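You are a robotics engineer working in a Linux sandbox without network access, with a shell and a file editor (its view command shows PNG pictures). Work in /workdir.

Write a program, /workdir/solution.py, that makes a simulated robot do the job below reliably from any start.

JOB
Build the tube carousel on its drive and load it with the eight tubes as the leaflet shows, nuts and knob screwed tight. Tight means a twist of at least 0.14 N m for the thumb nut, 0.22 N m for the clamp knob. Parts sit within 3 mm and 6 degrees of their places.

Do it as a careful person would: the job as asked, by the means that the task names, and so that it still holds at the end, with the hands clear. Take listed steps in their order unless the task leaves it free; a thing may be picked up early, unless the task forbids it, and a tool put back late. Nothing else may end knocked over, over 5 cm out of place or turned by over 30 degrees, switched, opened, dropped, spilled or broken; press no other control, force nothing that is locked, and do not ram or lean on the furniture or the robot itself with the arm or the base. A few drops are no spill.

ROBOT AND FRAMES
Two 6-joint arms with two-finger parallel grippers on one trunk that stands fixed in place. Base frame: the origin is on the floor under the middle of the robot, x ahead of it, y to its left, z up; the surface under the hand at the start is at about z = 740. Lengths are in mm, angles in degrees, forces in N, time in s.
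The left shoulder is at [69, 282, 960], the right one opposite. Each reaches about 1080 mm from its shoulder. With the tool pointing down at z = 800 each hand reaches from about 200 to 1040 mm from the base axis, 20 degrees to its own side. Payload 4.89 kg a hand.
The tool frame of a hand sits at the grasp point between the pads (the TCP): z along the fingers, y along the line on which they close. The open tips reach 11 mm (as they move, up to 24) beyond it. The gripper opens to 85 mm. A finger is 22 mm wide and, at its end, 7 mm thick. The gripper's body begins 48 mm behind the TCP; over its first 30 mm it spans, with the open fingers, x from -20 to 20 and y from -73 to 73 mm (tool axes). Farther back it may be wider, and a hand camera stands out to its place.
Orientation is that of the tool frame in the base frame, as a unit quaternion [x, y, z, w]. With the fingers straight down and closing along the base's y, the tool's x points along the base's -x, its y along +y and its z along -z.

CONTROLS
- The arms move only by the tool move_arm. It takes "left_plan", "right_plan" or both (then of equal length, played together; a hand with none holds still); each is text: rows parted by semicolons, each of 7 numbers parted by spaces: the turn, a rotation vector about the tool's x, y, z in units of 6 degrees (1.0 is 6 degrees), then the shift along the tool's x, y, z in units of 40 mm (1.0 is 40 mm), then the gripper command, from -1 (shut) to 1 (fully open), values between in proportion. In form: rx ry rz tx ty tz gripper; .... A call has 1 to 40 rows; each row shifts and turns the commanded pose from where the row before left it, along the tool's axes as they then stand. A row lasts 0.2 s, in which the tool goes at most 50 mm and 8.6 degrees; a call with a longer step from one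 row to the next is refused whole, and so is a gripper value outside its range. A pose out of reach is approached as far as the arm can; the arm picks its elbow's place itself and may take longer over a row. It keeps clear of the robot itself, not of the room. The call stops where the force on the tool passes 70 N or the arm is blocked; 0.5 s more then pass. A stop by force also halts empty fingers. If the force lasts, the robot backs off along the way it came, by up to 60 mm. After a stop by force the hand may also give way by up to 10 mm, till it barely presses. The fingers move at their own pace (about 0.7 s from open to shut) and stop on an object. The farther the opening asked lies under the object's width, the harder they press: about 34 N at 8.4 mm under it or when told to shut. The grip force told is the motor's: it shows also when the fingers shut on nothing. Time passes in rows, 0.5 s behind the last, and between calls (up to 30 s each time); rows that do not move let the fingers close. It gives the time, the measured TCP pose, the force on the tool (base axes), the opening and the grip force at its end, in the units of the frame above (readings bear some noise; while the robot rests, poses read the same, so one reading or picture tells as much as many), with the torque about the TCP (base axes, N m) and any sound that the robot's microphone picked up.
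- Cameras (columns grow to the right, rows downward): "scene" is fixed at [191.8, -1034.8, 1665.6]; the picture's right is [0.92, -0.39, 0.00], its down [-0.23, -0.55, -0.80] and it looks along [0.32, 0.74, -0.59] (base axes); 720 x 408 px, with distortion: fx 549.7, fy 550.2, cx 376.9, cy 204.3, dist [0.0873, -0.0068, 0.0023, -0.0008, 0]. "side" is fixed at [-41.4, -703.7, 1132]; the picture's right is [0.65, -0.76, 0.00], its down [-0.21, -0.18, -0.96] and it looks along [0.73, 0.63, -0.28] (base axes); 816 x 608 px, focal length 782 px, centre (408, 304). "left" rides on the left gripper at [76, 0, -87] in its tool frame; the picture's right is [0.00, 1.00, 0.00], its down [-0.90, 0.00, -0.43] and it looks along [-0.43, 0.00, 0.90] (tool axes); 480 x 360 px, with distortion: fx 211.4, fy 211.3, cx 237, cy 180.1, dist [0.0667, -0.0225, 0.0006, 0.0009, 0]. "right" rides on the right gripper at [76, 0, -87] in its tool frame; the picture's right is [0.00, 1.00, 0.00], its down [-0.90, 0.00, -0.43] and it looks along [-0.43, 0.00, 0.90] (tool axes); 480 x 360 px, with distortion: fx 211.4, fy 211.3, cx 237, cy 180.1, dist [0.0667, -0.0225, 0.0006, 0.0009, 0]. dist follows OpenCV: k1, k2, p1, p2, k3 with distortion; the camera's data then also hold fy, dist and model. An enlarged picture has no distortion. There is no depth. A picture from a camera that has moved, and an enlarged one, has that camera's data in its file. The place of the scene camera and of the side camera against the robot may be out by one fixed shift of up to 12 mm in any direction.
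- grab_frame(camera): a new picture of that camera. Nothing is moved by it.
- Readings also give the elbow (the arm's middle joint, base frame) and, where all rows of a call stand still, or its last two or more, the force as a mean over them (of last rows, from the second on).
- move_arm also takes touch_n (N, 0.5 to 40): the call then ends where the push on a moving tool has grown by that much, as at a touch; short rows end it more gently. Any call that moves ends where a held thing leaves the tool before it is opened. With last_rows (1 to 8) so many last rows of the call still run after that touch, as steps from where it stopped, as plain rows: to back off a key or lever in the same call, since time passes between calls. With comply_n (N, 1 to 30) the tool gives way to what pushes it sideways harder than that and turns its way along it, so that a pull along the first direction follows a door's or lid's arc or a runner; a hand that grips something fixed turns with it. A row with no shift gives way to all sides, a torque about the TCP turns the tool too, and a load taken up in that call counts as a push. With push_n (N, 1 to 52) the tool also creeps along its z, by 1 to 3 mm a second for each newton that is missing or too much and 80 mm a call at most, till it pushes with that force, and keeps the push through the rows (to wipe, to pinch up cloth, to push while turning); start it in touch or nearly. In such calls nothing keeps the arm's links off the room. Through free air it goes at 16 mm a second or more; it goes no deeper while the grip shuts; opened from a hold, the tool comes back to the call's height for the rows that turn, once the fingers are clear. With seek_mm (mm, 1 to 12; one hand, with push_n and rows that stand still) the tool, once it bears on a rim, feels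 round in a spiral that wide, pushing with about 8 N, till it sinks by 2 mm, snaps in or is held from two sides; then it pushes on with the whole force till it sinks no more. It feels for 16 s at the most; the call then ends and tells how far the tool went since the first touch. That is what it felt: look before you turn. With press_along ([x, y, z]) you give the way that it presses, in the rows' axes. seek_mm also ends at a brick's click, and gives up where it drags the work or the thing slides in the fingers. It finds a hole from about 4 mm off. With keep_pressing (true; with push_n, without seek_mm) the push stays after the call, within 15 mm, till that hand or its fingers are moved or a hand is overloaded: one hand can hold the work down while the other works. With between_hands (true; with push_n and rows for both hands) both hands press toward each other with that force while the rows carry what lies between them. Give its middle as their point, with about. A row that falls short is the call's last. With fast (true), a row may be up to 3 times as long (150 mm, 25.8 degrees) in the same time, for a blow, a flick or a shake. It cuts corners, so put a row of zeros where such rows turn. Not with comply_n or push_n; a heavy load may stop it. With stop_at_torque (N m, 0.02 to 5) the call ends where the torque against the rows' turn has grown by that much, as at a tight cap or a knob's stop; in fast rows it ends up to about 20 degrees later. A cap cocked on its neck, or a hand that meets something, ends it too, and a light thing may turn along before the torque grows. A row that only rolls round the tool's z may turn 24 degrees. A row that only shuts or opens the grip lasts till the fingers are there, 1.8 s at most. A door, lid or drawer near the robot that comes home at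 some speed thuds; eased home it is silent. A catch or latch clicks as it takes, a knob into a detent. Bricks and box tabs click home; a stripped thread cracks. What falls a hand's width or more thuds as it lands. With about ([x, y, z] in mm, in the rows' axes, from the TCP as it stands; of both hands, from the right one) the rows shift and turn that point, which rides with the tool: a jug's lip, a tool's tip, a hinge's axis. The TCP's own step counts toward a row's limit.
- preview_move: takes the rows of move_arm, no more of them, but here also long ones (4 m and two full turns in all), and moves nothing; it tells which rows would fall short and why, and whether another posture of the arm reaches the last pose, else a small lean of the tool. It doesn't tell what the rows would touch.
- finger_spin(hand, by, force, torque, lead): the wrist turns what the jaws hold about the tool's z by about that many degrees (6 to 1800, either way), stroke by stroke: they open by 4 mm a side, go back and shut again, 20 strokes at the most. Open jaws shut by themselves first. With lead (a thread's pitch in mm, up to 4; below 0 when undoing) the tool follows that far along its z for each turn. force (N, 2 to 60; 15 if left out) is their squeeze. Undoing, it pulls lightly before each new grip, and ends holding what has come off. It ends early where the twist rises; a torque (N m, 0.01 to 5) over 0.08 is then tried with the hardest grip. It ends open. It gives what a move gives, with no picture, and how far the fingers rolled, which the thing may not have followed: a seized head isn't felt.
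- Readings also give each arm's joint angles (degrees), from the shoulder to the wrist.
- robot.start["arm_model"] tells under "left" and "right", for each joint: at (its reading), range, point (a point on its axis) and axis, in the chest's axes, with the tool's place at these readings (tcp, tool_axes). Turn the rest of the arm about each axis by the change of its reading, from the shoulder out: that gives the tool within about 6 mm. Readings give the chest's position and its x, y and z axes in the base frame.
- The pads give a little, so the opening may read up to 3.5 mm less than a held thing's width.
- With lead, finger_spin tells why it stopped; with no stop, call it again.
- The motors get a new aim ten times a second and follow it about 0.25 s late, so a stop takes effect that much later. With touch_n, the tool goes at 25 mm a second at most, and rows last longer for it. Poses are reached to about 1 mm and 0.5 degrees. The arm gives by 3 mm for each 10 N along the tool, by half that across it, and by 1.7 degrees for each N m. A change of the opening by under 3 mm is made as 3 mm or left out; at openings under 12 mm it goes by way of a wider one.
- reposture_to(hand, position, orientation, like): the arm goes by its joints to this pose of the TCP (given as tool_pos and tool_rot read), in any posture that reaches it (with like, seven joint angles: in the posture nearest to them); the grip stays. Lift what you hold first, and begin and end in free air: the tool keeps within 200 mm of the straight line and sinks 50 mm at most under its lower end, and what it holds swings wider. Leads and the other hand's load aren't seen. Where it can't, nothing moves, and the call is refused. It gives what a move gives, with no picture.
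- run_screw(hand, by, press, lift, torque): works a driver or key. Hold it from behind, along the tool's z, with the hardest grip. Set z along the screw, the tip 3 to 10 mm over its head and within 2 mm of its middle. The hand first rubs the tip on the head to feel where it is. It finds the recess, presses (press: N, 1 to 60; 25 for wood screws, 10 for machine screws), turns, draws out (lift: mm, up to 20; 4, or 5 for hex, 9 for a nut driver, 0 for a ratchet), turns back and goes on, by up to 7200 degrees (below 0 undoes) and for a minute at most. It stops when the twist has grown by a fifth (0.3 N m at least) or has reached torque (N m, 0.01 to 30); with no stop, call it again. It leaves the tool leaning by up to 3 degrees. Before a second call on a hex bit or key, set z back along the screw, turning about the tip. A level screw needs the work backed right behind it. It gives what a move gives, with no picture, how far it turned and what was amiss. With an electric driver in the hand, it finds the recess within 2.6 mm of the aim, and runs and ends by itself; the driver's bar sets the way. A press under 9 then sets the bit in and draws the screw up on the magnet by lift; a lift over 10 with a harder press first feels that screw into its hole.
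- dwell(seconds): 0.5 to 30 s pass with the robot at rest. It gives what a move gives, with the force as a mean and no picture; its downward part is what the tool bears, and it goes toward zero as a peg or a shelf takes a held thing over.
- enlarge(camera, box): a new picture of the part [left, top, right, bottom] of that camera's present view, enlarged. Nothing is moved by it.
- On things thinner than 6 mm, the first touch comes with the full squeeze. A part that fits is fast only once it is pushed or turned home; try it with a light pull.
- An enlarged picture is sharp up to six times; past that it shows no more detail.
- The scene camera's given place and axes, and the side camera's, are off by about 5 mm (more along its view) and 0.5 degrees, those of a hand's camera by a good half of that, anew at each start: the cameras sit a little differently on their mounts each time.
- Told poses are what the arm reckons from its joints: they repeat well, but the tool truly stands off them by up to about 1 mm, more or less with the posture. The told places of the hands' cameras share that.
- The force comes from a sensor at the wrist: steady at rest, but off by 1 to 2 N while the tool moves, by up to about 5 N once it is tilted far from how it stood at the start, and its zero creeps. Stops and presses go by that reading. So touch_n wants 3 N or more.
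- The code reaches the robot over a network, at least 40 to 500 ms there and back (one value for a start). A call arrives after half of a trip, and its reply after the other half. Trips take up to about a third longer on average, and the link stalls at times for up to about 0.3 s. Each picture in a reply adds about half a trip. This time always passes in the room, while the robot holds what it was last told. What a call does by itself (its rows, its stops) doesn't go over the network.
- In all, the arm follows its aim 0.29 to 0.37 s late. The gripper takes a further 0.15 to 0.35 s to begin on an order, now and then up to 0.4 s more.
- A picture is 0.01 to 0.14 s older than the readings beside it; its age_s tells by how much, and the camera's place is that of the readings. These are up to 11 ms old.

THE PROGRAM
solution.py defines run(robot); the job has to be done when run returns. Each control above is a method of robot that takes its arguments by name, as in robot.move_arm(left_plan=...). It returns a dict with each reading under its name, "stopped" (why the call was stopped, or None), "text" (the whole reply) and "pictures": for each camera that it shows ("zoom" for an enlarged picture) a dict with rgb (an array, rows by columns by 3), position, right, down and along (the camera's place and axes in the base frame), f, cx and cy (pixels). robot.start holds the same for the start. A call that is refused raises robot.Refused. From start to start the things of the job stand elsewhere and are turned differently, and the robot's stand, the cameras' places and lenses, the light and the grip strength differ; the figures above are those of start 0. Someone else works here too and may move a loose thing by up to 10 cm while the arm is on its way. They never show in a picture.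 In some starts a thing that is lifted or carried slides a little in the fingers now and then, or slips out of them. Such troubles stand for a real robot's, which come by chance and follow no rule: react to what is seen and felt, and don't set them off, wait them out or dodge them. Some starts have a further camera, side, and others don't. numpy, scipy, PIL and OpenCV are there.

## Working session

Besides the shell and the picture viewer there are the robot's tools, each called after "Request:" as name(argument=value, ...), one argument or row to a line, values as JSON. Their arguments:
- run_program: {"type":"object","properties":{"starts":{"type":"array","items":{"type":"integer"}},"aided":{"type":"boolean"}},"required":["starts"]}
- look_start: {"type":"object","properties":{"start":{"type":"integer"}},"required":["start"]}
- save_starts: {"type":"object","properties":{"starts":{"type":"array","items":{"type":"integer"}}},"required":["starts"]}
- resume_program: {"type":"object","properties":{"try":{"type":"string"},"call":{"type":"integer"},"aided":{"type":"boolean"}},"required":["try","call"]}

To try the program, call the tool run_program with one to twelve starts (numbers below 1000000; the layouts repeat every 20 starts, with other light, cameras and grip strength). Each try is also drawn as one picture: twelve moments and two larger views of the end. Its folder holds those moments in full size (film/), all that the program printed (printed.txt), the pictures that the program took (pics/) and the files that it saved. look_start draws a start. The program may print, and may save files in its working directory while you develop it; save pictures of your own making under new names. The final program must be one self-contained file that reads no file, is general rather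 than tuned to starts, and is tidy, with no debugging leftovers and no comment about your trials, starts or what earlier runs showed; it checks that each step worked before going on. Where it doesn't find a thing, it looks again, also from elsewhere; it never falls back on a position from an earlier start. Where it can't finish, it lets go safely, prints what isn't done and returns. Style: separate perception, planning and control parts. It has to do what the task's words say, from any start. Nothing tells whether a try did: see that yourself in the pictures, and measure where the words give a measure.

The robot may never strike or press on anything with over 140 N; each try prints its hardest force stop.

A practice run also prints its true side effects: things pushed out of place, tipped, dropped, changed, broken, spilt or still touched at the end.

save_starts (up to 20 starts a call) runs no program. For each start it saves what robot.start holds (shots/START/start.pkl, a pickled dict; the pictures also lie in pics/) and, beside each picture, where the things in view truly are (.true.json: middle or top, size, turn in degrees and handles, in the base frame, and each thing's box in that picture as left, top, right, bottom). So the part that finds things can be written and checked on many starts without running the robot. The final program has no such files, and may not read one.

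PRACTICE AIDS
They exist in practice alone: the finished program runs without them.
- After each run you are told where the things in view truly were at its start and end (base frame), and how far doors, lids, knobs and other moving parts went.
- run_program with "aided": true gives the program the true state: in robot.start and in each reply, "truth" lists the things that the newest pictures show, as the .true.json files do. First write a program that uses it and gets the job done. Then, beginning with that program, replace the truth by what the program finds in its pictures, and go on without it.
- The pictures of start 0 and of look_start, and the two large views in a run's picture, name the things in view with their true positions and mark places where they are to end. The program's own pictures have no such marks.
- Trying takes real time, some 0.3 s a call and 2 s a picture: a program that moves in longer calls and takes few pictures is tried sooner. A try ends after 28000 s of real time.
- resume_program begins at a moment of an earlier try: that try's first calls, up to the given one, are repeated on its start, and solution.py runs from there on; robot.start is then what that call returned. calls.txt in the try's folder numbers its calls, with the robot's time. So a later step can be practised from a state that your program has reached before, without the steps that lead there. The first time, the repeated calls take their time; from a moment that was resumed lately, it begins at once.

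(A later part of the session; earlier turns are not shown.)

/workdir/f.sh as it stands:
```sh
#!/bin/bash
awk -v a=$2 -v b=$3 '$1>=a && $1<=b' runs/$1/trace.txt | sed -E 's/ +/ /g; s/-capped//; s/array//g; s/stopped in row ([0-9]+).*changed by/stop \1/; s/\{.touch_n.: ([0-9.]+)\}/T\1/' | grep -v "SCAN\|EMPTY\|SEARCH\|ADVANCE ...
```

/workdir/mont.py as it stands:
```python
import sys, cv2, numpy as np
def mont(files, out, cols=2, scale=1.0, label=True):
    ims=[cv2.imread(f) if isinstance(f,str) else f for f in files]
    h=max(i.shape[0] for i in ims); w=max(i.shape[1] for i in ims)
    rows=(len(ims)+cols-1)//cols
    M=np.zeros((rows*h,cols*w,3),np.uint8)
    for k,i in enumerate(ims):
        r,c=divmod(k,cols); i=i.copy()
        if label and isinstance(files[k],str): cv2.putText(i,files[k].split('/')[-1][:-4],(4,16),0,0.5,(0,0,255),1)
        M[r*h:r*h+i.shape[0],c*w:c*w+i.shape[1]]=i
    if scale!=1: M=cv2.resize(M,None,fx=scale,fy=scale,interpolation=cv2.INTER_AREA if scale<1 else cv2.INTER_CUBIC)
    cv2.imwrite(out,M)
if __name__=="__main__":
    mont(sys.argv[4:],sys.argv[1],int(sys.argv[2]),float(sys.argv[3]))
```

View /workdir/runs/024_start28/film.png

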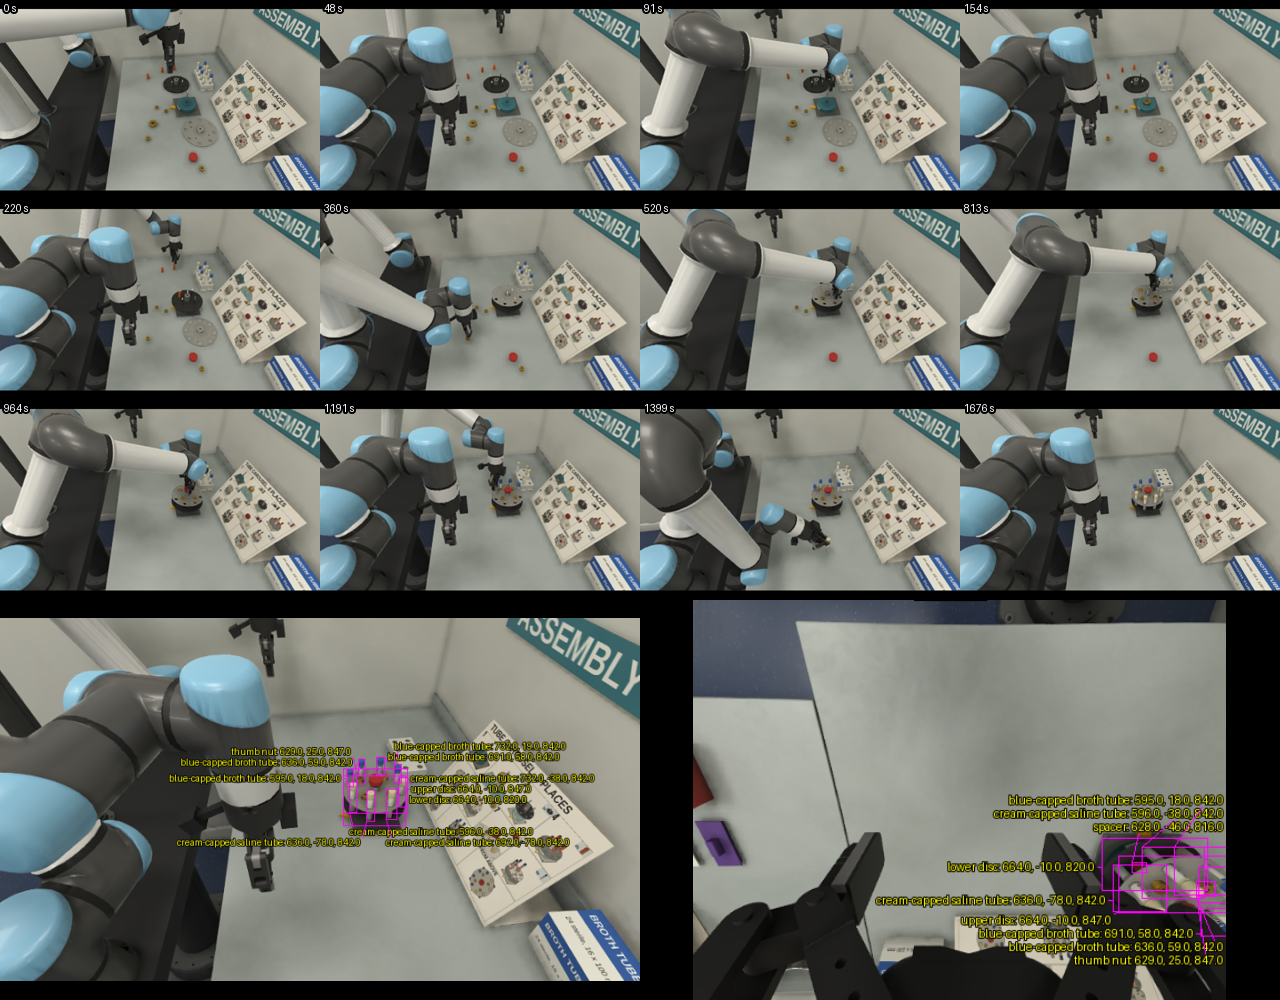

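```bash
cd /workdir && ./f.sh 024_start28 505 566 170
```

```text
505 1193 on post blue tube [-0.03 -0.2 -0.11] yaw -0.01 q0.88 v0.72 col 1.00
505 1193 plan cream tube [804.3 150.24 744. ] lean 0 ('left', 'tilt 0>0', ([ 0., 0., 45.]), 'cost 11', (), ([18.3, 18.3]), ([731.26, -37.44, 792. ]), 'lean -0') 0.2s
505 1193 PICK 
506 1198 move l 12 [805.4, 148.8, 889.7] q6 -4.8 tilt 0 F [0.8, 0.3, 0.4] w 30.8 0.0 
507 1198 locate cream tube [804.6 150.43 744. ] moved [0.3 0.19] yaw 0.00 q0.81 v0.76 col 1.00
508 1201 move l 12 T8.0 [805.3, 149.7, 844.9] q6 -4.7 tilt 0 F [1.1, 0.2, 0.4] w 30.8 0.1 
509 1203 move l 1 [805.3, 149.7, 844.9] q6 -4.7 tilt 0 F [1.1, 0.1, 0.3] w 17.9 21.1 
510 1203 locate cream tube [803.96 150.33 744. ] moved [-0.65 -0.1 ] yaw -15.00 q0.79 v0.55 col 0.96
511 1206 move l 11 T25 [805.3, 150.0, 889.5] q6 -4.7 tilt 0 F [0.8, 0.3, -0.6] w 17.9 21.5 
511 1206 PUT [731.26 -37.44 792. ]
512 1214 move l 27 [732.1, -38.0, 961.4] q6 -5.2 tilt 0 F [0.7, 0.2, 0.3] w 17.9 21.5 
513 1214 in grip cream tube shift [ -0.05 -0.02 -20.23] turn [-0. 0. -0.23] in tool [ 0.68 -0.35 121.3 ] q0.63 v0.83
514 1214 locate upper disc [662.87 -9.39 836. ] moved [-0.05 -0.34] yaw -0.31 q0.62 v0.42 col 1.00
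514 1214 LOWER [731.08 -38.09 792. ]
515 1215 move l 3 [731.9, -38.9, 965.8] q6 -5.1 tilt 0 F [1.0, 0.2, -0.4] w 17.9 21.4 
516 1220 move l 18 T8.0 [733.3, -39.1, 910.0] q6 -4.5 tilt 1 F [1.0, 0.3, 0.0] w 17.9 21.3 
517 1221 move l 1 [733.4, -39.1, 909.9] q6 -4.5 tilt 1 F [1.0, 0.1, 0.3] w 29.6 0.0 
518 1223 move l 4 [732.5, -38.7, 977.9] q6 -4.5 tilt 1 F [0.5, 0.1, -0.4] w 29.6 0.0 
518 1223 CONFIRM cream tube 
519 1223 locate upper disc [663.39 -9.29 836. ] moved [0.52 0.1 ] yaw -0.66 q0.67 v0.44 col 1.00
520 1223 on post cream tube [ 1.01 -1.4 11.31] yaw -0.66 q0.51 v0.76 col 1.00
521 1227 move l 13 [731.4, -38.5, 961.5] q6 74.5 tilt 0 F [0.7, 0.1, 0.6] w 85.2 0.1 
522 1227 locate upper disc [663.19 -9.34 836. ] moved [-0.2 -0.04] yaw -0.00 q0.65 v0.51 col 1.00
523 1227 on post cream tube [-1.26 -1.07 47.6 ] yaw -0.03 q0.17 v1.00 col 0.00
524 1232 move l 15 [731.7, -38.5, 961.9] q6 -24.9 tilt 0 F [0.8, 0.1, 0.2] w 85.2 0.1 
525 1232 locate upper disc [663.19 -9.98 836. ] moved [-0. -0.65] yaw -0.22 q0.65 v0.45 col 1.00
526 1232 on post cream tube [ 1.25 0.33 11.6 ] yaw -0.21 q0.63 v0.76 col 1.00
526 1232 SETBACK the cream tube doesn't sit in its place
526 1232 REGROUP
527 1233 move l 1 [731.7, -38.5, 961.9] q6 -24.9 tilt 0 F [0.7, 0.3, 0.1] w 85.2 0.1 
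528 1235 move l 4 T20 [731.6, -38.3, 979.4] q6 -24.9 tilt 0 F [0.7, 0.0, -0.2] w 85.2 0.1 
529 1236 move l 3 [731.6, -38.3, 979.2] q6 -24.9 tilt 0 F [0.8, 0.0, -0.1] w 85.2 0.0 
530 1236 locate upper disc [663.17 -9.51 836. ] moved [-0.02 0.47] yaw -0.68 q0.74 v0.45 col 1.00
531 1236 plan cream tube [732.69 -38.24 803.6 ] lean 0 ('right', 'tilt 0>0', ([ 0., 0., 45.]), 'cost 1', (), ([18.3, 18.3]), ([731.2 , -38.64, 792. ]), 'lean -0') 0.1s
532 1240 move l 14 [400.8, 330.4, 1058.5] q6 -7.7 tilt 0 F [1.1, -0.2, -0.3] w 85.2 0.0 
532 1240 PICK 
533 1244 move r 13 [733.9, -38.6, 949.7] q6 4.9 tilt 0 F [-0.9, -0.3, -1.0] w 30.0 0.1 
534 1244 locate cream tube [730.76 -42.8 803.6 ] moved [-1.93 -4.56] yaw -0.21 q0.45 v0.74 col 1.00
535 1248 move r 12 T8.0 [731.8, -43.2, 905.2] q6 4.2 tilt 0 F [-0.3, -0.1, -1.1] w 30.0 0.0 
536 1249 move r 1 [731.6, -42.9, 905.7] q6 4.2 tilt 0 F [-0.7, -0.2, 1.3] w 19.2 25.7 
537 1249 locate cream tube [727.78 -43.62 803.6 ] moved [-2.98 -0.82] yaw 14.79 q0.57 v0.66 col 0.96
538 1252 move r 11 T25 [731.9, -42.9, 949.9] q6 4.2 tilt 0 F [0.2, -0.3, -2.2] w 18.9 24.9 
538 1252 PUT [731.2 -38.64 792. ]
539 1254 move r 3 [734.9, -38.0, 962.3] q6 4.9 tilt 0 F [0.3, -0.8, -2.5] w 18.9 24.4 
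540 1254 in grip cream tube shift [-4.4 -0.43 -5.5 ] turn [0.22 6.19 0.58] in tool [ 7.96 0.72 107.55] q0.60 v0.81
541 1254 locate upper disc [662.53 -8.9 836. ] moved [-0.64 0.61] yaw -0.26 q0.55 v0.41 col 1.00
541 1254 LOWER [730.77 -37.53 792. ]
542 1256 move r 3 [728.1, -38.4, 953.1] q6 5.9 tilt 7 F [0.3, -0.5, -0.9] w 18.9 23.9 
543 1258 move r 19 T8.0 [728.2, -38.9, 950.3] q6 5.9 tilt 7 F [-0.1, 0.0, -0.2] w 18.9 24.6 ["stop 6 as much as was asked; the commanded pose now lies on the row's line, 
543 1258 SEEK
544 1275 move r 2 {'push_n': 10, 'seek_mm': 4} [727.8, -39.0, 947.8] q6 6.8 tilt 7 F [-0.9, 0.7, 6.7] w 18.5 23.7 ['the right tool went since the first touch: [0.0, 0.3, 
545 1277 move r 16 T8.0 [727.9, -39.3, 947.9] q6 6.3 tilt 7 F [-0.3, -0.3, 0.4] w 18.5 23.7 ["stop 4 as much as was asked; the commanded pose now lies on the row's line, 
546 1278 move r 5 T25 [728.0, -39.0, 967.4] q6 6.3 tilt 7 F [-0.2, 0.1, -1.3] w 18.5 23.5 
547 1278 in grip cream tube shift [-9.22 -2.54 -0.8 ] turn [-0.21 9.33 0.77] in tool [ 17.54 0.39 107.21] q0.62 v0.87
548 1278 locate upper disc [662.85 -8.76 836. ] moved [0.32 0.15] yaw -0.32 q0.52 v0.37 col 1.00
548 1278 LOWER [731.05 -37.46 792. ]
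549 1281 move r 4 [719.6, -41.0, 953.5] q6 6.5 tilt 16 F [0.8, 0.3, -0.9] w 18.5 23.2 
550 1283 move r 19 T8.0 [720.7, -40.7, 945.9] q6 7.0 tilt 16 F [0.0, 0.0, 1.2] w 18.5 23.9 ["stop 8 as much as was asked; the commanded pose now lies on the row's line, a
550 1283 SEEK
551 1300 move r 2 {'push_n': 10, 'seek_mm': 4} [723.3, -37.4, 944.4] q6 8.5 tilt 16 F [-0.5, -1.2, 7.6] w 18.5 24.4 ['the right tool went since the first touch: [3.1, 3.4
552 1302 move r 5 T25 [723.3, -36.7, 964.3] q6 8.6 tilt 16 F [-0.2, 0.3, -0.7] w 18.5 24.0 
553 1302 in grip cream tube shift [28.19 3.78 6.81] turn [ -1.49 -18.73 -0.95] in tool [-11.61 -1.61 108.42] q0.66 v0.87
554 1302 locate upper disc [662.78 -8.94 836. ] moved [-0.06 -0.18] yaw -0.45 q0.48 v0.33 col 0.92
554 1302 LOWER [730.93 -37.79 792. ]
555 1305 move r 5 [726.8, -39.7, 954.6] q6 4.9 tilt 3 F [1.4, -0.7, -1.3] w 18.5 23.7 
556 1307 move r 19 T8.0 [726.6, -40.0, 947.0] q6 5.0 tilt 3 F [-0.3, -0.5, -1.2] w 18.5 24.0 ["stop 8 as much as was asked; the commanded pose now lies on the row's line,
556 1307 SEEK
557 1324 move r 2 {'push_n': 10, 'seek_mm': 4} [726.9, -39.2, 944.7] q6 6.5 tilt 4 F [-2.0, -1.6, 6.1] w 17.9 23.4 ['the right tool went since the first touch: [0.3, 0.7,
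558 1326 move r 13 T8.0 [727.6, -39.0, 944.6] q6 5.6 tilt 3 F [0.1, -0.3, -0.4] w 17.9 23.0 ["stop 3 as much as was asked; the commanded pose now lies on the row's line, 
559 1327 move r 5 T25 [726.7, -39.0, 968.7] q6 5.6 tilt 3 F [-0.6, -0.6, -1.6] w 17.9 23.2 
559 1327 SETBACK the cream tube doesn't go into its place
559 1327 REGROUP
560 1329 move r 3 T20 [726.3, -39.2, 980.6] q6 5.6 tilt 3 F [-0.9, -0.2, -1.6] w 17.9 22.3 
560 1329 SET_DOWN [ 603.51 -169.59 740. ]
561 1332 move r 12 [600.5, -172.2, 869.3] q6 -3.9 tilt 3 F [-0.5, 0.0, -1.3] w 17.9 22.9 
562 1335 move r 12 T5 [598.7, -172.0, 845.8] q6 -3.3 tilt 3 F [-0.6, 0.0, -1.4] w 17.9 23.0 
563 1337 move r 1 [598.7, -172.0, 845.8] q6 -3.3 tilt 3 F [-0.2, 0.4, -1.7] w 30.8 0.1 
564 1338 move r 4 [598.6, -171.9, 891.2] q6 -3.3 tilt 3 F [-0.4, -0.8, -1.7] w 30.8 0.1 
565 1340 move r 5 [604.0, -168.9, 962.5] q6 11.7 tilt 0 F [-0.8, -0.3, -2.0] w 85.2 0.1 
566 1340 locate cream tube [ 604.88 -164.31 740. ] moved [1.37 5.28] yaw 15.00 q0.39 v1.00 col 0.00
566 1340 SETBACK the cream tube isn't where it was thought to be
```

```bash
cd /workdir && python3 ov.py 024_start28 a 3 1.0 513 520 526 534 537 540 547 553 566 && ./f.sh 024_start22 525 545 150 | grep -v "upper disc"
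```

```text
525 1252 move l 12 T8.0 [805.4, 349.6, 845.0] q6 -4.8 tilt 0 F [-0.1, 0.9, -0.2] w 29.6 0.1 
526 1254 move l 1 [805.5, 349.6, 845.1] q6 -4.8 tilt 0 F [-0.2, 0.9, -0.2] w 18.4 26.3 
527 1254 locate cream tube [805.14 348.99 744. ] moved [-0.4 -0.48] yaw 0.00 q0.77 v0.58 col 0.96
528 1258 move l 11 T25 [805.5, 349.6, 889.8] q6 -4.8 tilt 0 F [-0.3, 0.9, -0.6] w 18.4 26.1 
528 1258 PUT [692.42 -29.04 792. ]
529 1267 move l 35 [691.5, -28.2, 960.1] q6 -4.1 tilt 0 F [0.0, 0.9, 0.1] w 18.4 26.3 
530 1267 in grip cream tube shift [ 0.03 0.13 -19.96] turn [-0. 0. -0.44] in tool [ 0.05 -0.07 121.41] q0.60 v0.89
531 1267 LOWER [691.8 -29.03 792. ]
532 1269 move l 3 [692.6, -28.9, 965.4] q6 -4.1 tilt 0 F [0.2, 1.1, -0.6] w 18.4 26.9 
533 1273 move l 18 T8.0 [691.6, -29.6, 909.8] q6 -3.4 tilt 0 F [-0.2, 1.1, -0.1] w 18.4 26.6 
534 1275 move l 1 [691.6, -29.6, 909.7] q6 -3.4 tilt 0 F [-0.2, 1.2, 0.2] w 30.8 0.1 
535 1276 move l 4 [691.7, -29.3, 978.1] q6 -3.4 tilt 0 F [-0.3, 1.0, -0.2] w 30.8 0.1 
535 1276 CONFIRM cream tube 
537 1276 on post cream tube [ 0.72 0.35 35.56] yaw 0.03 q0.16 v0.84 col 0.29
538 1280 move l 12 [691.0, -28.8, 961.9] q6 75.4 tilt 0 F [-0.1, 0.9, 0.0] w 85.1 0.0 
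540 1280 on post cream tube [ 1.91 -1.21 11.12] yaw 0.23 q0.56 v0.76 col 1.00
541 1285 move l 15 [690.9, -28.9, 962.1] q6 -24.5 tilt 0 F [-0.4, 1.3, -0.5] w 85.1 0.0 
543 1285 on post cream tube [-0.84 -1.26 42. ] yaw -0.11 q0.00 v0.84 col 0.04
543 1285 SETBACK the cream tube doesn't sit in its place
543 1285 REGROUP
544 1287 move l 1 [690.9, -28.9, 962.1] q6 -24.5 tilt 0 F [-0.4, 1.0, -0.7] w 85.1 0.1 
545 1288 move l 4 T20 [691.1, -28.4, 979.5] q6 -24.5 tilt 0 F [0.2, 1.0, -0.4] w 85.1 0.1 
```

View /workdir/view/a.png

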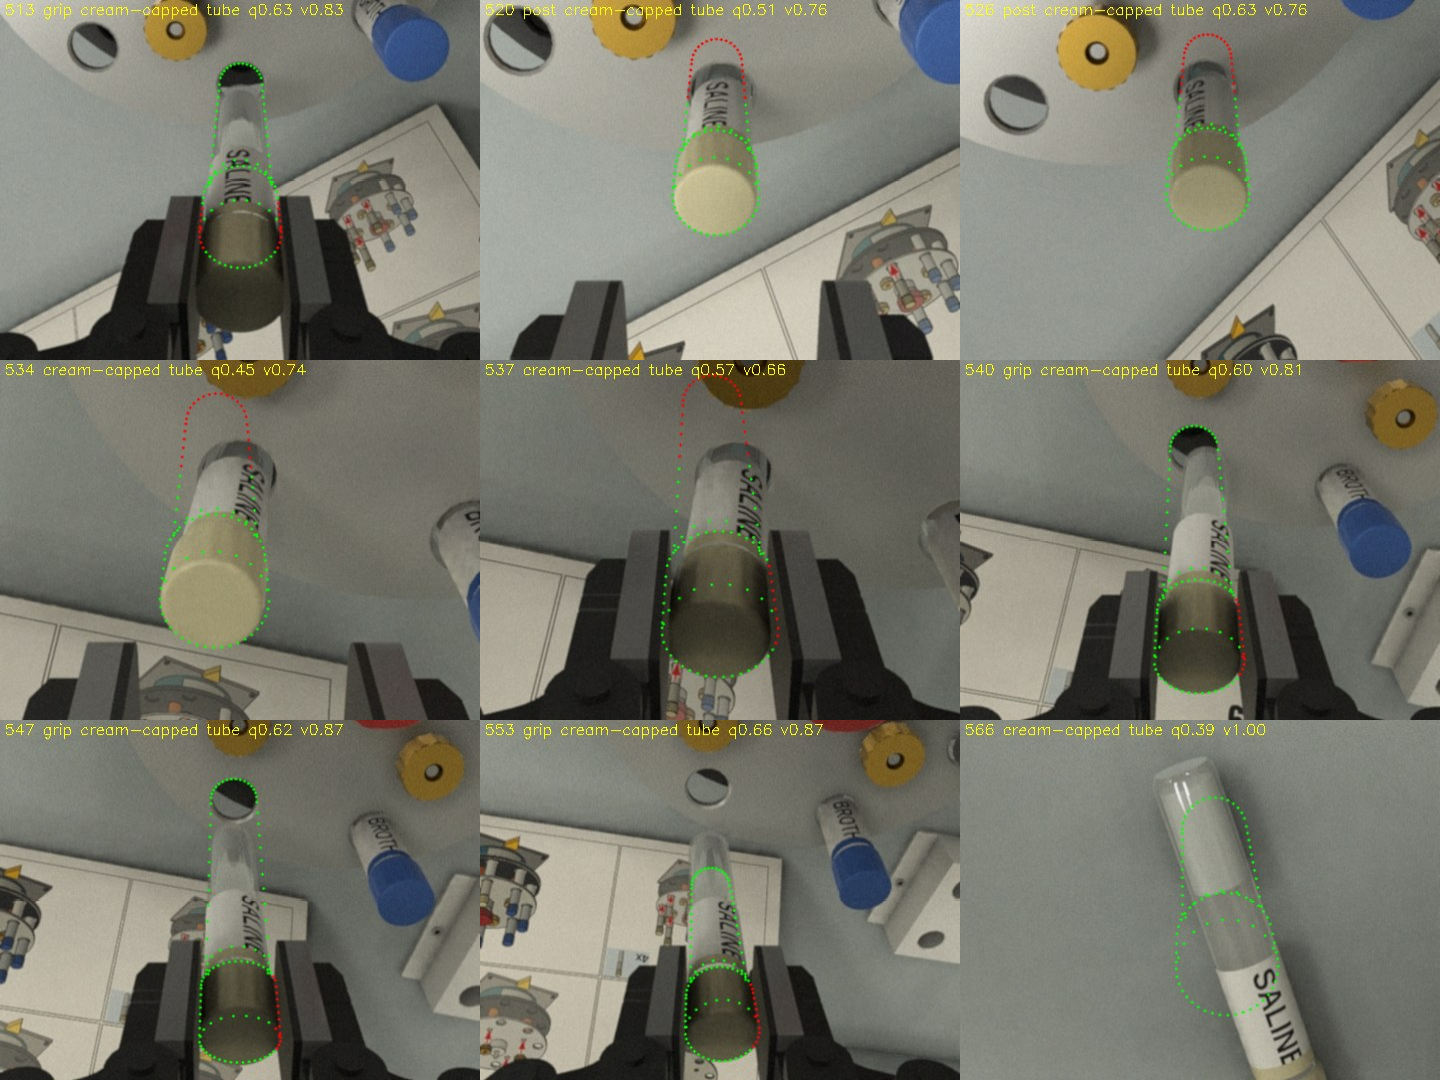

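```bash
cd /workdir && ./f.sh 024_start24 450 480 150 | grep -v "upper disc"; echo; ./f.sh 024_start29 74 84 140; echo; for s in 23:228 25:92 25:361 31:95; do ./f.sh 024_start${s%:*} $((${s#*:}-2)) $((${s#*:}+8)) 130 | grep -v "move\|upper disc\|REGROUP\|PICK" | head -12; echo; done
```

```text
450 1049 move l 24 [640.9, 58.5, 960.8] q6 5.1 tilt 0 F [0.3, 0.0, 0.3] w 18.5 17.1 
451 1049 in grip blue tube shift [-6.68 1.64 -0.86] turn [-0.1 4.89 0.12] in tool [ 6.51 0.16 102.51] q0.72 v0.80
452 1049 LOWER [642.77 58.31 792. ]
453 1051 move l 3 [640.0, 58.4, 947.7] q6 5.2 tilt 5 F [0.2, 0.1, 0.4] w 18.5 17.8 
454 1053 move l 19 T8.0 [640.1, 58.4, 940.4] q6 5.2 tilt 5 F [0.6, 0.2, 2.2] w 18.5 17.4 ["stop 8 as much as was asked; the commanded pose now lies on
454 1053 SEEK
455 1070 move l 2 {'push_n': 10, 'seek_mm': 4} [639.9, 55.4, 938.5] q6 5.1 tilt 5 F [1.7, 2.5, 9.5] w 18.1 16.9 ['the left tool went since the first t
456 1072 move l 14 T8.0 [640.0, 55.5, 938.5] q6 5.1 tilt 5 F [0.3, 0.5, 1.6] w 18.1 17.1 ["stop 3 as much as was asked; the commanded pose now lies on
457 1073 move l 5 T25 [639.5, 54.4, 962.0] q6 5.1 tilt 5 F [0.6, 0.3, 0.2] w 18.1 16.7 
458 1073 in grip blue tube shift [-0.04 -0.06 1.72] turn [ 0.01 -0. -1.25] in tool [ 6.39 0.11 100.79] q0.62 v0.77
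459 1073 LOWER [642.63 57.88 792. ]
460 1075 move l 3 [639.9, 58.0, 945.9] q6 6.3 tilt 5 F [0.3, 0.6, 0.5] w 18.1 16.9 
461 1077 move l 19 T8.0 [640.0, 58.0, 938.1] q6 6.8 tilt 5 F [1.0, 0.2, 1.6] w 18.1 17.3 ["stop 8 as much as was asked; the commanded pose now lies on
461 1077 SEEK
462 1094 move l 2 {'push_n': 10, 'seek_mm': 4} [637.7, 58.9, 935.6] q6 6.1 tilt 5 F [-2.5, -0.8, 8.4] w 18.1 17.3 ['the left tool went since the first
463 1096 move l 13 T8.0 [638.5, 59.1, 935.4] q6 6.1 tilt 5 F [0.7, -0.4, 1.6] w 18.1 17.1 ["stop 3 as much as was asked; the commanded pose now lies o
464 1098 move l 6 T25 [639.4, 59.7, 960.6] q6 6.1 tilt 5 F [-0.2, 0.3, 0.0] w 18.1 17.3 
465 1098 in grip blue tube shift [-9.14 1.67 3.45] turn [-0.42 5.54 0.57] in tool [15.32 -0.59 96.55] q0.69 v0.76
466 1098 LOWER [642.88 57.8 792. ]
467 1099 move l 3 [639.8, 58.3, 942.3] q6 6.4 tilt 11 F [0.3, 0.2, -0.1] w 18.1 17.3 
468 1101 move l 18 T8.0 [639.9, 58.1, 935.7] q6 6.1 tilt 10 F [0.3, 0.5, 1.9] w 18.1 16.9 ["stop 7 as much as was asked; the commanded pose now lies o
468 1101 SEEK
469 1118 move l 2 {'push_n': 10, 'seek_mm': 4} [644.5, 59.2, 933.7] q6 5.9 tilt 10 F [-1.6, 0.1, 7.7] w 18.1 16.8 ['the left tool went since the first
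470 1120 move l 14 T8.0 [644.8, 58.5, 933.4] q6 6.0 tilt 10 F [0.0, 0.0, 0.9] w 18.1 16.8 ["stop 3 as much as was asked; the commanded pose now lies o
471 1121 move l 5 T25 [644.3, 58.6, 957.2] q6 6.0 tilt 10 F [0.6, 0.4, 0.1] w 18.1 16.5 
471 1121 SETBACK the blue tube doesn't go into its place
471 1121 REGROUP
472 1123 move l 5 T20 [644.3, 58.6, 979.8] q6 6.0 tilt 10 F [1.1, 0.8, -0.2] w 18.1 16.8 
472 1123 SET_DOWN [554.61 149.78 740. ]
473 1127 move l 13 [552.0, 149.7, 857.0] q6 0.2 tilt 10 F [0.4, -0.1, 0.2] w 18.1 16.7 
474 1130 move l 12 T5 [551.2, 150.4, 835.5] q6 0.2 tilt 10 F [0.7, 0.2, 0.3] w 18.1 16.4 
475 1131 move l 1 [551.2, 150.3, 835.5] q6 0.7 tilt 10 F [0.5, 0.3, 0.2] w 30.9 0.1 
476 1133 move l 4 [551.3, 150.1, 880.7] q6 0.7 tilt 10 F [0.1, 0.3, -0.5] w 30.9 0.0 
477 1134 move l 6 [553.5, 150.0, 961.4] q6 14.3 tilt 0 F [0.3, 0.8, 0.0] w 84.8 0.1 
478 1134 locate blue tube [561.19 148.01 740. ] moved [ 6.58 -1.77] yaw -15.00 q0.81 v1.00 col 1.00
479 1136 move l 3 [553.5, 150.1, 961.4] q6 14.3 tilt 0 F [0.3, 0.9, 0.1] w 84.8 0.2 

75 106 locate clamp knob [ 337.24 -262.42 740. ] moved [-0.18 -0.41] yaw 0.00 q0.90 v1.00 col 1.00
75 106 locate clamp knob [ 338.54 -261.9 762. ] moved [ 0.3 -0.45] yaw 180.00 q0.33 v1.00 col 1.00
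75 106 RECOGNISED red [ 338. -261. 750.] ('clamp knob', ([ 337.24, -262.42, 755. ]), 'lean 0')
75 106 plan thrust ring [369.14 -36.27 740. ] lean 0 ('right', 'tilt 0>0', ([ 0., 0., 45.]), 'cost 57', (), ([44, 44]), ([614.25, -9.99, 804
75 106 PICK 
76 112 move r 11 [368.9, -37.6, 808.8] q6 5.4 tilt 0 F [0.2, -0.4, 0.1] w 56.3 0.2 
77 112 locate thrust ring [368.68 -36.07 740. ] moved [-0.45 0.2 ] yaw 0.00 q0.97 v1.00 col 1.00
78 116 move r 12 T8.0 [368.9, -36.8, 771.0] q6 5.0 tilt 0 F [0.1, -1.1, 2.5] w 56.0 0.1 ["stop 11 as much as was asked; the commanded pose n
79 117 move r 1 [368.8, -36.7, 771.0] q6 5.0 tilt 0 F [-0.3, 0.1, 0.4] w 31.8 0.0 
79 117 SETBACK the fingers closed to 31.8 mm, not on the thrust ring
79 117 REGROUP
80 119 move r 1 [368.8, -36.6, 771.0] q6 5.3 tilt 0 F [-0.3, -0.2, 0.6] w 38.1 0.0 
81 122 move r 15 T20 [368.9, -36.7, 841.0] q6 5.2 tilt 0 F [0.5, 0.2, -0.5] w 38.1 0.0 
82 125 move r 3 [368.9, -36.7, 841.0] q6 5.2 tilt 0 F [0.4, 0.1, -0.5] w 85.0 0.0 
84 125 locate thrust ring [363.48 -32.87 740. ] moved [-5.2 3.2] yaw 30.00 q0.00 v1.00 col 0.00

226 449 on post thumb nut [ 0.17 -0.22 -0.38] yaw -1.76 q0.94 v0.93 col 1.00
226 449 plan thumb nut [ 462.22 -339.87 740. ] lean 0 ('right', 'tilt 0>0', ([ 0., 0., 45.]), 'cost 38', (), ([21.5, 21.5]), ([646
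228 454 leaning thumb nut [ 462.23 -345.01 751.23] lean 43 az 64 q0.00 v1.00 col 0.00
228 454 SETBACK the thumb nut isn't where it was thought to be
234 462 leaning thrust ring [ 429.15 -291.46 760.28] lean 48 az -60 q0.18 v1.00 col 0.21
234 462 RECOGNISED brass [ 437. -296. 750.] ('thumb nut', ([ 436.44, -296.59, 749. ]), 'lean 0')
234 462 plan thumb nut [ 436.44 -296.59 740. ] lean 0 ('right', 'tilt 0>0', ([ 0., 0., 45.]), 'cost 37', (), ([21.5, 21.5]), ([646

90 142 on post thrust ring [ 0.25 -0.43 -0.8 ] yaw 0.03 q0.79 v0.75 col 1.00
90 142 plan thumb nut [723.57 -0.3 740. ] lean 0 ('right', 'tilt 15>15', ([11.65, 3.12, 45. ]), 'cost 129', (), ([21.5, 21.5]), ([
90 142 plan thumb nut [723.57 -0.3 740. ] lean 0 ('left', 'tilt 0>0', ([ 0., 0., 45.]), 'cost 24', (False,), ([21.5, 21.5]), ([453
92 156 leaning thumb nut [749.76 -12.33 751.56] lean 82 az 58 q0.00 v0.41 col 0.00
92 156 SETBACK the thumb nut isn't where it was thought to be
97 164 leaning thrust ring [705.44 -55.28 755.06] lean 26 az -59 q0.21 v1.00 col 0.25
97 164 RECOGNISED brass [710. -63. 750.] ('thumb nut', ([710.28, -63.82, 749. ]), 'lean 0')
97 164 plan spacer [717.99 65.37 740. ] lean 0 ('left', 'tilt 0>0', ([ 0., 0., 45.]), 'cost 21', (), ([18, 18]), ([648.67, 24.8 , 
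97 164 plan thumb nut [ 688.9 -144.24 740. ] lean 0 ('right', 'tilt 0>0', ([ 0., 0., 45.]), 'cost 30', (), ([21.5, 21.5]), ([648.8
97 164 plan thumb nut [710.28 -63.82 740. ] lean 0 ('right', 'tilt 25>25', ([ 0., 0., 45.]), 'cost 105', (), ([21.5, 21.5]), ([648
97 164 plan thumb nut [710.28 -63.82 740. ] lean 0 ('right', 'tilt 0>0', ([ 0., 0., 45.]), 'cost 14', (False,), ([21.5, 21.5]), ([

361 839 leaning thumb nut [599.77 369.66 751.91] lean 75 az 147 q0.00 v1.00 col 0.00
361 839 leaning thumb nut [600.61 381.71 751.9 ] lean 75 az -92 q0.37 v1.00 col 0.00
361 839 SETBACK the thumb nut isn't where it was thought to be
367 848 on post thumb nut [ 1.6 -1.6 15. ] yaw 0.19 q0.00 v0.00 col 0.00

93 155 on post thrust ring [ 0.46 -0.18 -0.16] yaw -0.43 q0.82 v0.80 col 1.00
93 155 plan thumb nut [766.18 -21.81 740. ] lean 0 None 4.9s
93 155 plan thumb nut [766.18 -21.81 740. ] lean 0 ('right', 'tilt 0>0', ([ 0., 0., 45.]), 'cost 26', (False,), ([21.5, 21.5]), ([
95 164 leaning thumb nut [758.43 -11.97 751.91] lean 57 az -11 q0.00 v1.00 col 0.00
95 164 SETBACK the thumb nut isn't where it was thought to be
100 173 leaning thrust ring [ 777.45 -109.34 756.82] lean 33 az 31 q0.16 v1.00 col 0.21
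100 173 RECOGNISED brass [ 780. -110. 750.] ('thumb nut', ([ 779.46, -110.12, 749. ]), 'lean 0')
100 173 plan thumb nut [526.8 -51.52 740. ] lean 0 ('right', 'tilt 0>0', ([ 0., 0., 45.]), 'cost 43', (), ([21.5, 21.5]), ([627.72
100 173 plan thumb nut [ 779.46 -110.12 740. ] lean 0 ('right', 'tilt 0>0', ([ 0., 0., 45.]), 'cost 65', (), ([21.5, 21.5]), ([698
100 173 plan lower disc [664.78 187.04 740. ] lean 0 ('left', 'tilt 0>0', ([ 0., 0., 45.]), 'cost 43', (), ([32, 32]), ([663.32, -
```

```bash
cd /workdir && python3 - <<'E'
import re,glob,collections,numpy as np
D=collections.defaultdict(list)
for f in sorted(glob.glob('runs/024_*/trace.txt')+glob.glob('runs/01[5-9]_*/trace.txt')):
    for l in open(f):
        m=re.match(r'(\d+) \d+\s+in grip (.*) shift \[(.*?)\] turn \[(.*?)\] in tool \[(.*?)\] q([\d.]+)',l)
        if m:
            s=np.array(m[3].split(),float);t=np.array(m[4].split(),float)
            D[m[2]].append((f[5:-10],int(m[1]),s,t,float(m[6])))
for k,v in D.items():
    q=np.array([e[4] for e in v]); big=[e for e in v if abs(e[2][2])>1.5 or np.linalg.norm(e[3][:2])>1]
    print(k,len(v),'q pct',np.percentile(q,[1,10,50]).round(2),'big',len(big))
    print('   ',' '.join('%s:%d(%.0f%s q%.1f)'%(e[0].replace('_start','/'),e[1],e[2][2],' sw%.0f'%np.linalg.norm(e[3][:2]) if np.linalg.norm(e[3][:2])>1 else '',e[4]) for e in big if 'tube' in k or e[0].startswith('024')))
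E
```

```text
thrust ring 23 q pct [0.78 0.82 0.9 ] big 0
    
lower disc 23 q pct [0.56 0.72 0.77] big 0
    
spacer 95 q pct [0.56 0.73 0.83] big 3
    024/26:162(-3 q0.8)
upper disc 21 q pct [0.68 0.69 0.74] big 0
    
thumb nut 80 q pct [0.84 0.87 0.92] big 0
    
clamp knob 19 q pct [0.59 0.68 0.92] big 0
    
blue-capped tube 84 q pct [0.35 0.6  0.75] big 8
    018/5:336(-7 q0.4) 018/5:343(3 q0.3) 018/5:350(4 q0.4) 018/5:450(-2 q0.7) 024/24:451(-1 sw5 q0.7) 024/24:458(2 q0.6) 024/24:465(3 sw6 q0.7) 024/30:456(-17 q0.5)
cream-capped tube 87 q pct [0.47 0.56 0.66] big 16
    017/3:517(-20 q0.6) 018/9:598(-20 q0.6) 024/22:530(-20 q0.6) 024/26:520(-20 q0.6) 024/28:513(-20 q0.6) 024/28:540(-6 sw6 q0.6) 024/28:547(-1 sw9 q0.6) 024/28:553(7 sw19 q0.7) 024/28:621(-20 q0.6) 024/28:651(-19 q0.5) 024/28:678(-6 sw8 q0.6) 024/28:685(2 q0.6) 024/28:692(2 q0.5) 024/29:581(-20 q0.6) 024/30:516(-19 q0.7) 024/31:591(-21 q0.7)
```

```bash
cd /workdir && cat devlib.py; python3 ov.py 024_start24 a 3 1.0 451 458 465 024_start30 456 p456 p516 024_start29 77 p80 84 2>&1 | tail -3;  python3 ov.py 024_start24 a 3 1.0 p449 451 465 024_start30 456 p456 p516 024_start29 77 84 024_start26 162 2>&1 | tail -3; ./f.sh 024_start24 444 451 150
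```

```text
import pickle, glob, json, time
for _f in sorted(glob.glob('/workdir/src/*.py')): exec(compile(open(_f).read(),_f,'exec'))
from mont import mont
np.set_printoptions(precision=2,suppress=True,linewidth=200)
MOUNT=Pose([76.2,0,-86.6],Rotation.from_matrix(np.array([[0,1,0],[-0.9026,0,-0.4305],[-0.4305,0,0.9026]]).T).as_matrix())
def tool_of(x):
    p=x[3]; R=np.array([p['right'],p['down'],p['along']]).T; U,_,Vt=np.linalg.svd(R); return Pose(p['position'],U@Vt)@MOUNT.inverse()
def draw(v,o,scale=1,im=None,col=(0,255,0)):
    if im is None: im=cv2.resize(v.rgb[:,:,::-1],None,fx=scale,fy=scale,interpolation=cv2.INTER_CUBIC)
    for u in (v.project(o.points)+0.5)*scale-0.5:
        if np.all(np.abs(u)<5000): cv2.circle(im,tuple(int(round(a*16)) for a in u),10,col,-1,cv2.LINE_AA,4)
    return im
def show(v,shape,pose,scale=1,im=None,col=(0,255,0)): return draw(v,shape(pose.local(v.camera.p)).placed(pose),scale,im,col)
def survey_log(s): return pickle.load(open(f'/workdir/runs/{"012" if s<10 else "013"}_start{s}/log.pkl','rb'))
def grid(im,step=40,scale=1):
    im=im.copy()
    for x in range(0,int(im.shape[1]/scale),step): cv2.line(im,(int(x*scale),0),(int(x*scale),8),(0,0,255)); cv2.putText(im,str(x),(int(x*scale),18),0,.35,(0,0,255))
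    for y in range(0,int(im.shape[0]/scale),step): cv2.line(im,(0,int(y*scale)),(8,int(y*scale)),(0,0,255)); cv2.putText(im,str(y),(8,int(y*scale)+4),0,.35,(0,0,255))
    return im
def truth(s):
    T={}
    for f in glob.glob(f'/workdir/shots/{s%20}/pics/*.true.json'):
        j=json.load(open(f))
        for t in (j['things'] if isinstance(j,dict) else j): T[(t['name'],*t['centre'])]=t
    return list(T.values())
CAL={'left':MOUNT.nudged([.66,-1.07,1.1,.16,.12,.18]),'right':MOUNT.nudged([1.49,-1.14,-1.,0.2,0.19,0.06])}
def wire(v,solids,scale=1,im=None,col=(0,255,0)):
    if im is None: im=cv2.resize(v.rgb[:,:,::-1],None,fx=scale,fy=scale,interpolation=cv2.INTER_CUBIC)
    for s in solids:
        h=cv2.convexHull(np.clip((v.project(s.hull())+.5)*scale,-20000,20000).astype(np.int32)); cv2.polylines(im,[h],True,col,1)
    return im
def oldlog(run): return pickle.load(open(f'/workdir/runs/{run}/log.pkl','rb'))
import sys
def views(s):
    L=survey_log(s); W={}
    for x in L: W.setdefault(x[1],table_colour(x[3]['rgb']))
    return {(x[1],x[0]):View(x[3],tool_of(x),MOUNT,W[x[1]]) for x in L}
KN={'thrust ring':RING,'lower disc':LOWER_DISC,'spacer':SPACER,'upper disc':UPPER_DISC,'thumb nut':NUT,'clamp knob':KNOB,'blue-capped broth tube':BLUE_TUBE,'cream-capped saline tube':CREAM_TUBE}
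def true_bench(s):
    b=Bench(); TT=truth(s)
    T=np.mean([t['centre'] for t in TT if 'tube' in t['name']],0); T[2]=740
    b.rack=Pose(T); b.drive=b.carousel=Pose(T-(165,235,0))
    b.leaflet=upright(*pickle.load(open('/workdir/leaf.pkl','rb'))[s%20])
    b.loose=[Part(KN[t['name']],upright([*t['centre'][:2],t['foot_top_z'][0]],t['yaw'])) for t in TT if t['name'] in KN]
    return b
class rec:
    def __init__(s,run):
        s.start,s.log=pickle.load(open(f'/workdir/runs/{run}/rec.pkl','rb')); s.C=[None]+[e for e in s.log if e[0]!='overlay']
        s.cal=next((e[2] for e in s.log if e[0]=='overlay' and e[1][1]=='cal'),None)
        s.samples=[e[2] for e in s.log if e[0]=='overlay' and e[1][1]=='sample']
        s.mount={}; s.white={}
        for e in s.C[1:]:
            if e[0]=='enlarge' and e[1]['camera'] not in s.white: s.white[e[1]['camera']]=table_colour(cv2.imdecode(e[2]['pictures']['zoom']['jpg'],1))
        import re
        L=[l for l in open(f'/workdir/runs/{run}/trace.txt') if ' calibrate ' in l]
        for side,l in zip(('left','right'),L):
            a=[np.array(x.split(),float) for x in re.findall(r'\[([^\]]*)\]',l)]; s.mount[side]=CAMERA.nudged(np.r_[a[0],a[1]])
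            if side=='left': s.drive=upright(a[2],float(l.split('yaw')[1].split()[0]))
    def view(s,n,solids=()):
        e=s.C[n]; side=e[1]['camera']; p=dict(e[2]['pictures']['zoom']); p['rgb']=cv2.imdecode(p['jpg'],1)
        axes=Rotation.from_matrix(np.array([p[k] for k in ('right','down','along')]).T).as_matrix()
        tool=Pose(p['position'],axes)@CAMERA.inverse()
        w=next((x[2][side+'_width'] for x in s.C[n:0:-1] if side+'_width' in x[2]),85)
        v=View(p,tool,s.mount[side],s.white[side],list(solids)+[x.placed(tool) for x in gripper_solids(w)]); v.opening=w
        return v
exec(open('/workdir/dev_tail.py').read().split("def _plain")[1].split("def _state")[0].join(["def _plain",""]))
def state_at(run,n):
    log=pickle.load(open(f'/workdir/runs/{run}/rec.pkl','rb'))[1]
    S=[e for e in log if e[0]=='overlay' and e[1][1].startswith('state') and e[1][0]<=n][-1]
    b=Bench()
    for k,v in S[2]['bench'].items(): setattr(b,k,_unplain(v))
    b.open_spots={k:_unplain(S[2]['open'][k.name]) for k in STEPS}; b.S=S[2]; b.n=S[1]
    return b
def tool_at(R,n,side):
    r=R.C[n][2]; return Pose(r[side+'_tool_pos'],Rotation.from_quat(r[side+'_tool_rot']).as_matrix())
444 1036 move l 12 [754.3, 199.6, 889.5] q6 -37.8 tilt 0 F [1.0, 0.6, 0.0] w 30.4 0.1 
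445 1036 locate blue tube [755.5 200.15 744. ] moved [0. 0.46] yaw 0.00 q0.84 v0.76 col 1.00
446 1039 move l 12 T8.0 [755.8, 200.8, 845.1] q6 -38.4 tilt 0 F [0.9, 0.4, 0.7] w 30.4 0.1 
447 1040 move l 1 [755.7, 200.8, 845.1] q6 -38.4 tilt 0 F [0.7, 0.4, 0.5] w 18.5 17.5 
448 1040 locate blue tube [756.68 200.52 744. ] moved [1.18 0.37] yaw -45.00 q0.76 v0.58 col 1.00
449 1043 move l 11 T25 [756.2, 200.4, 889.8] q6 -38.4 tilt 0 F [1.0, 0.6, -1.0] w 18.5 17.4 
449 1043 PUT [642.73 58.72 792. ]
450 1049 move l 24 [640.9, 58.5, 960.8] q6 5.1 tilt 0 F [0.3, 0.0, 0.3] w 18.5 17.1 
451 1049 in grip blue tube shift [-6.68 1.64 -0.86] turn [-0.1 4.89 0.12] in tool [ 6.51 0.16 102.51] q0.72 v0.80
```

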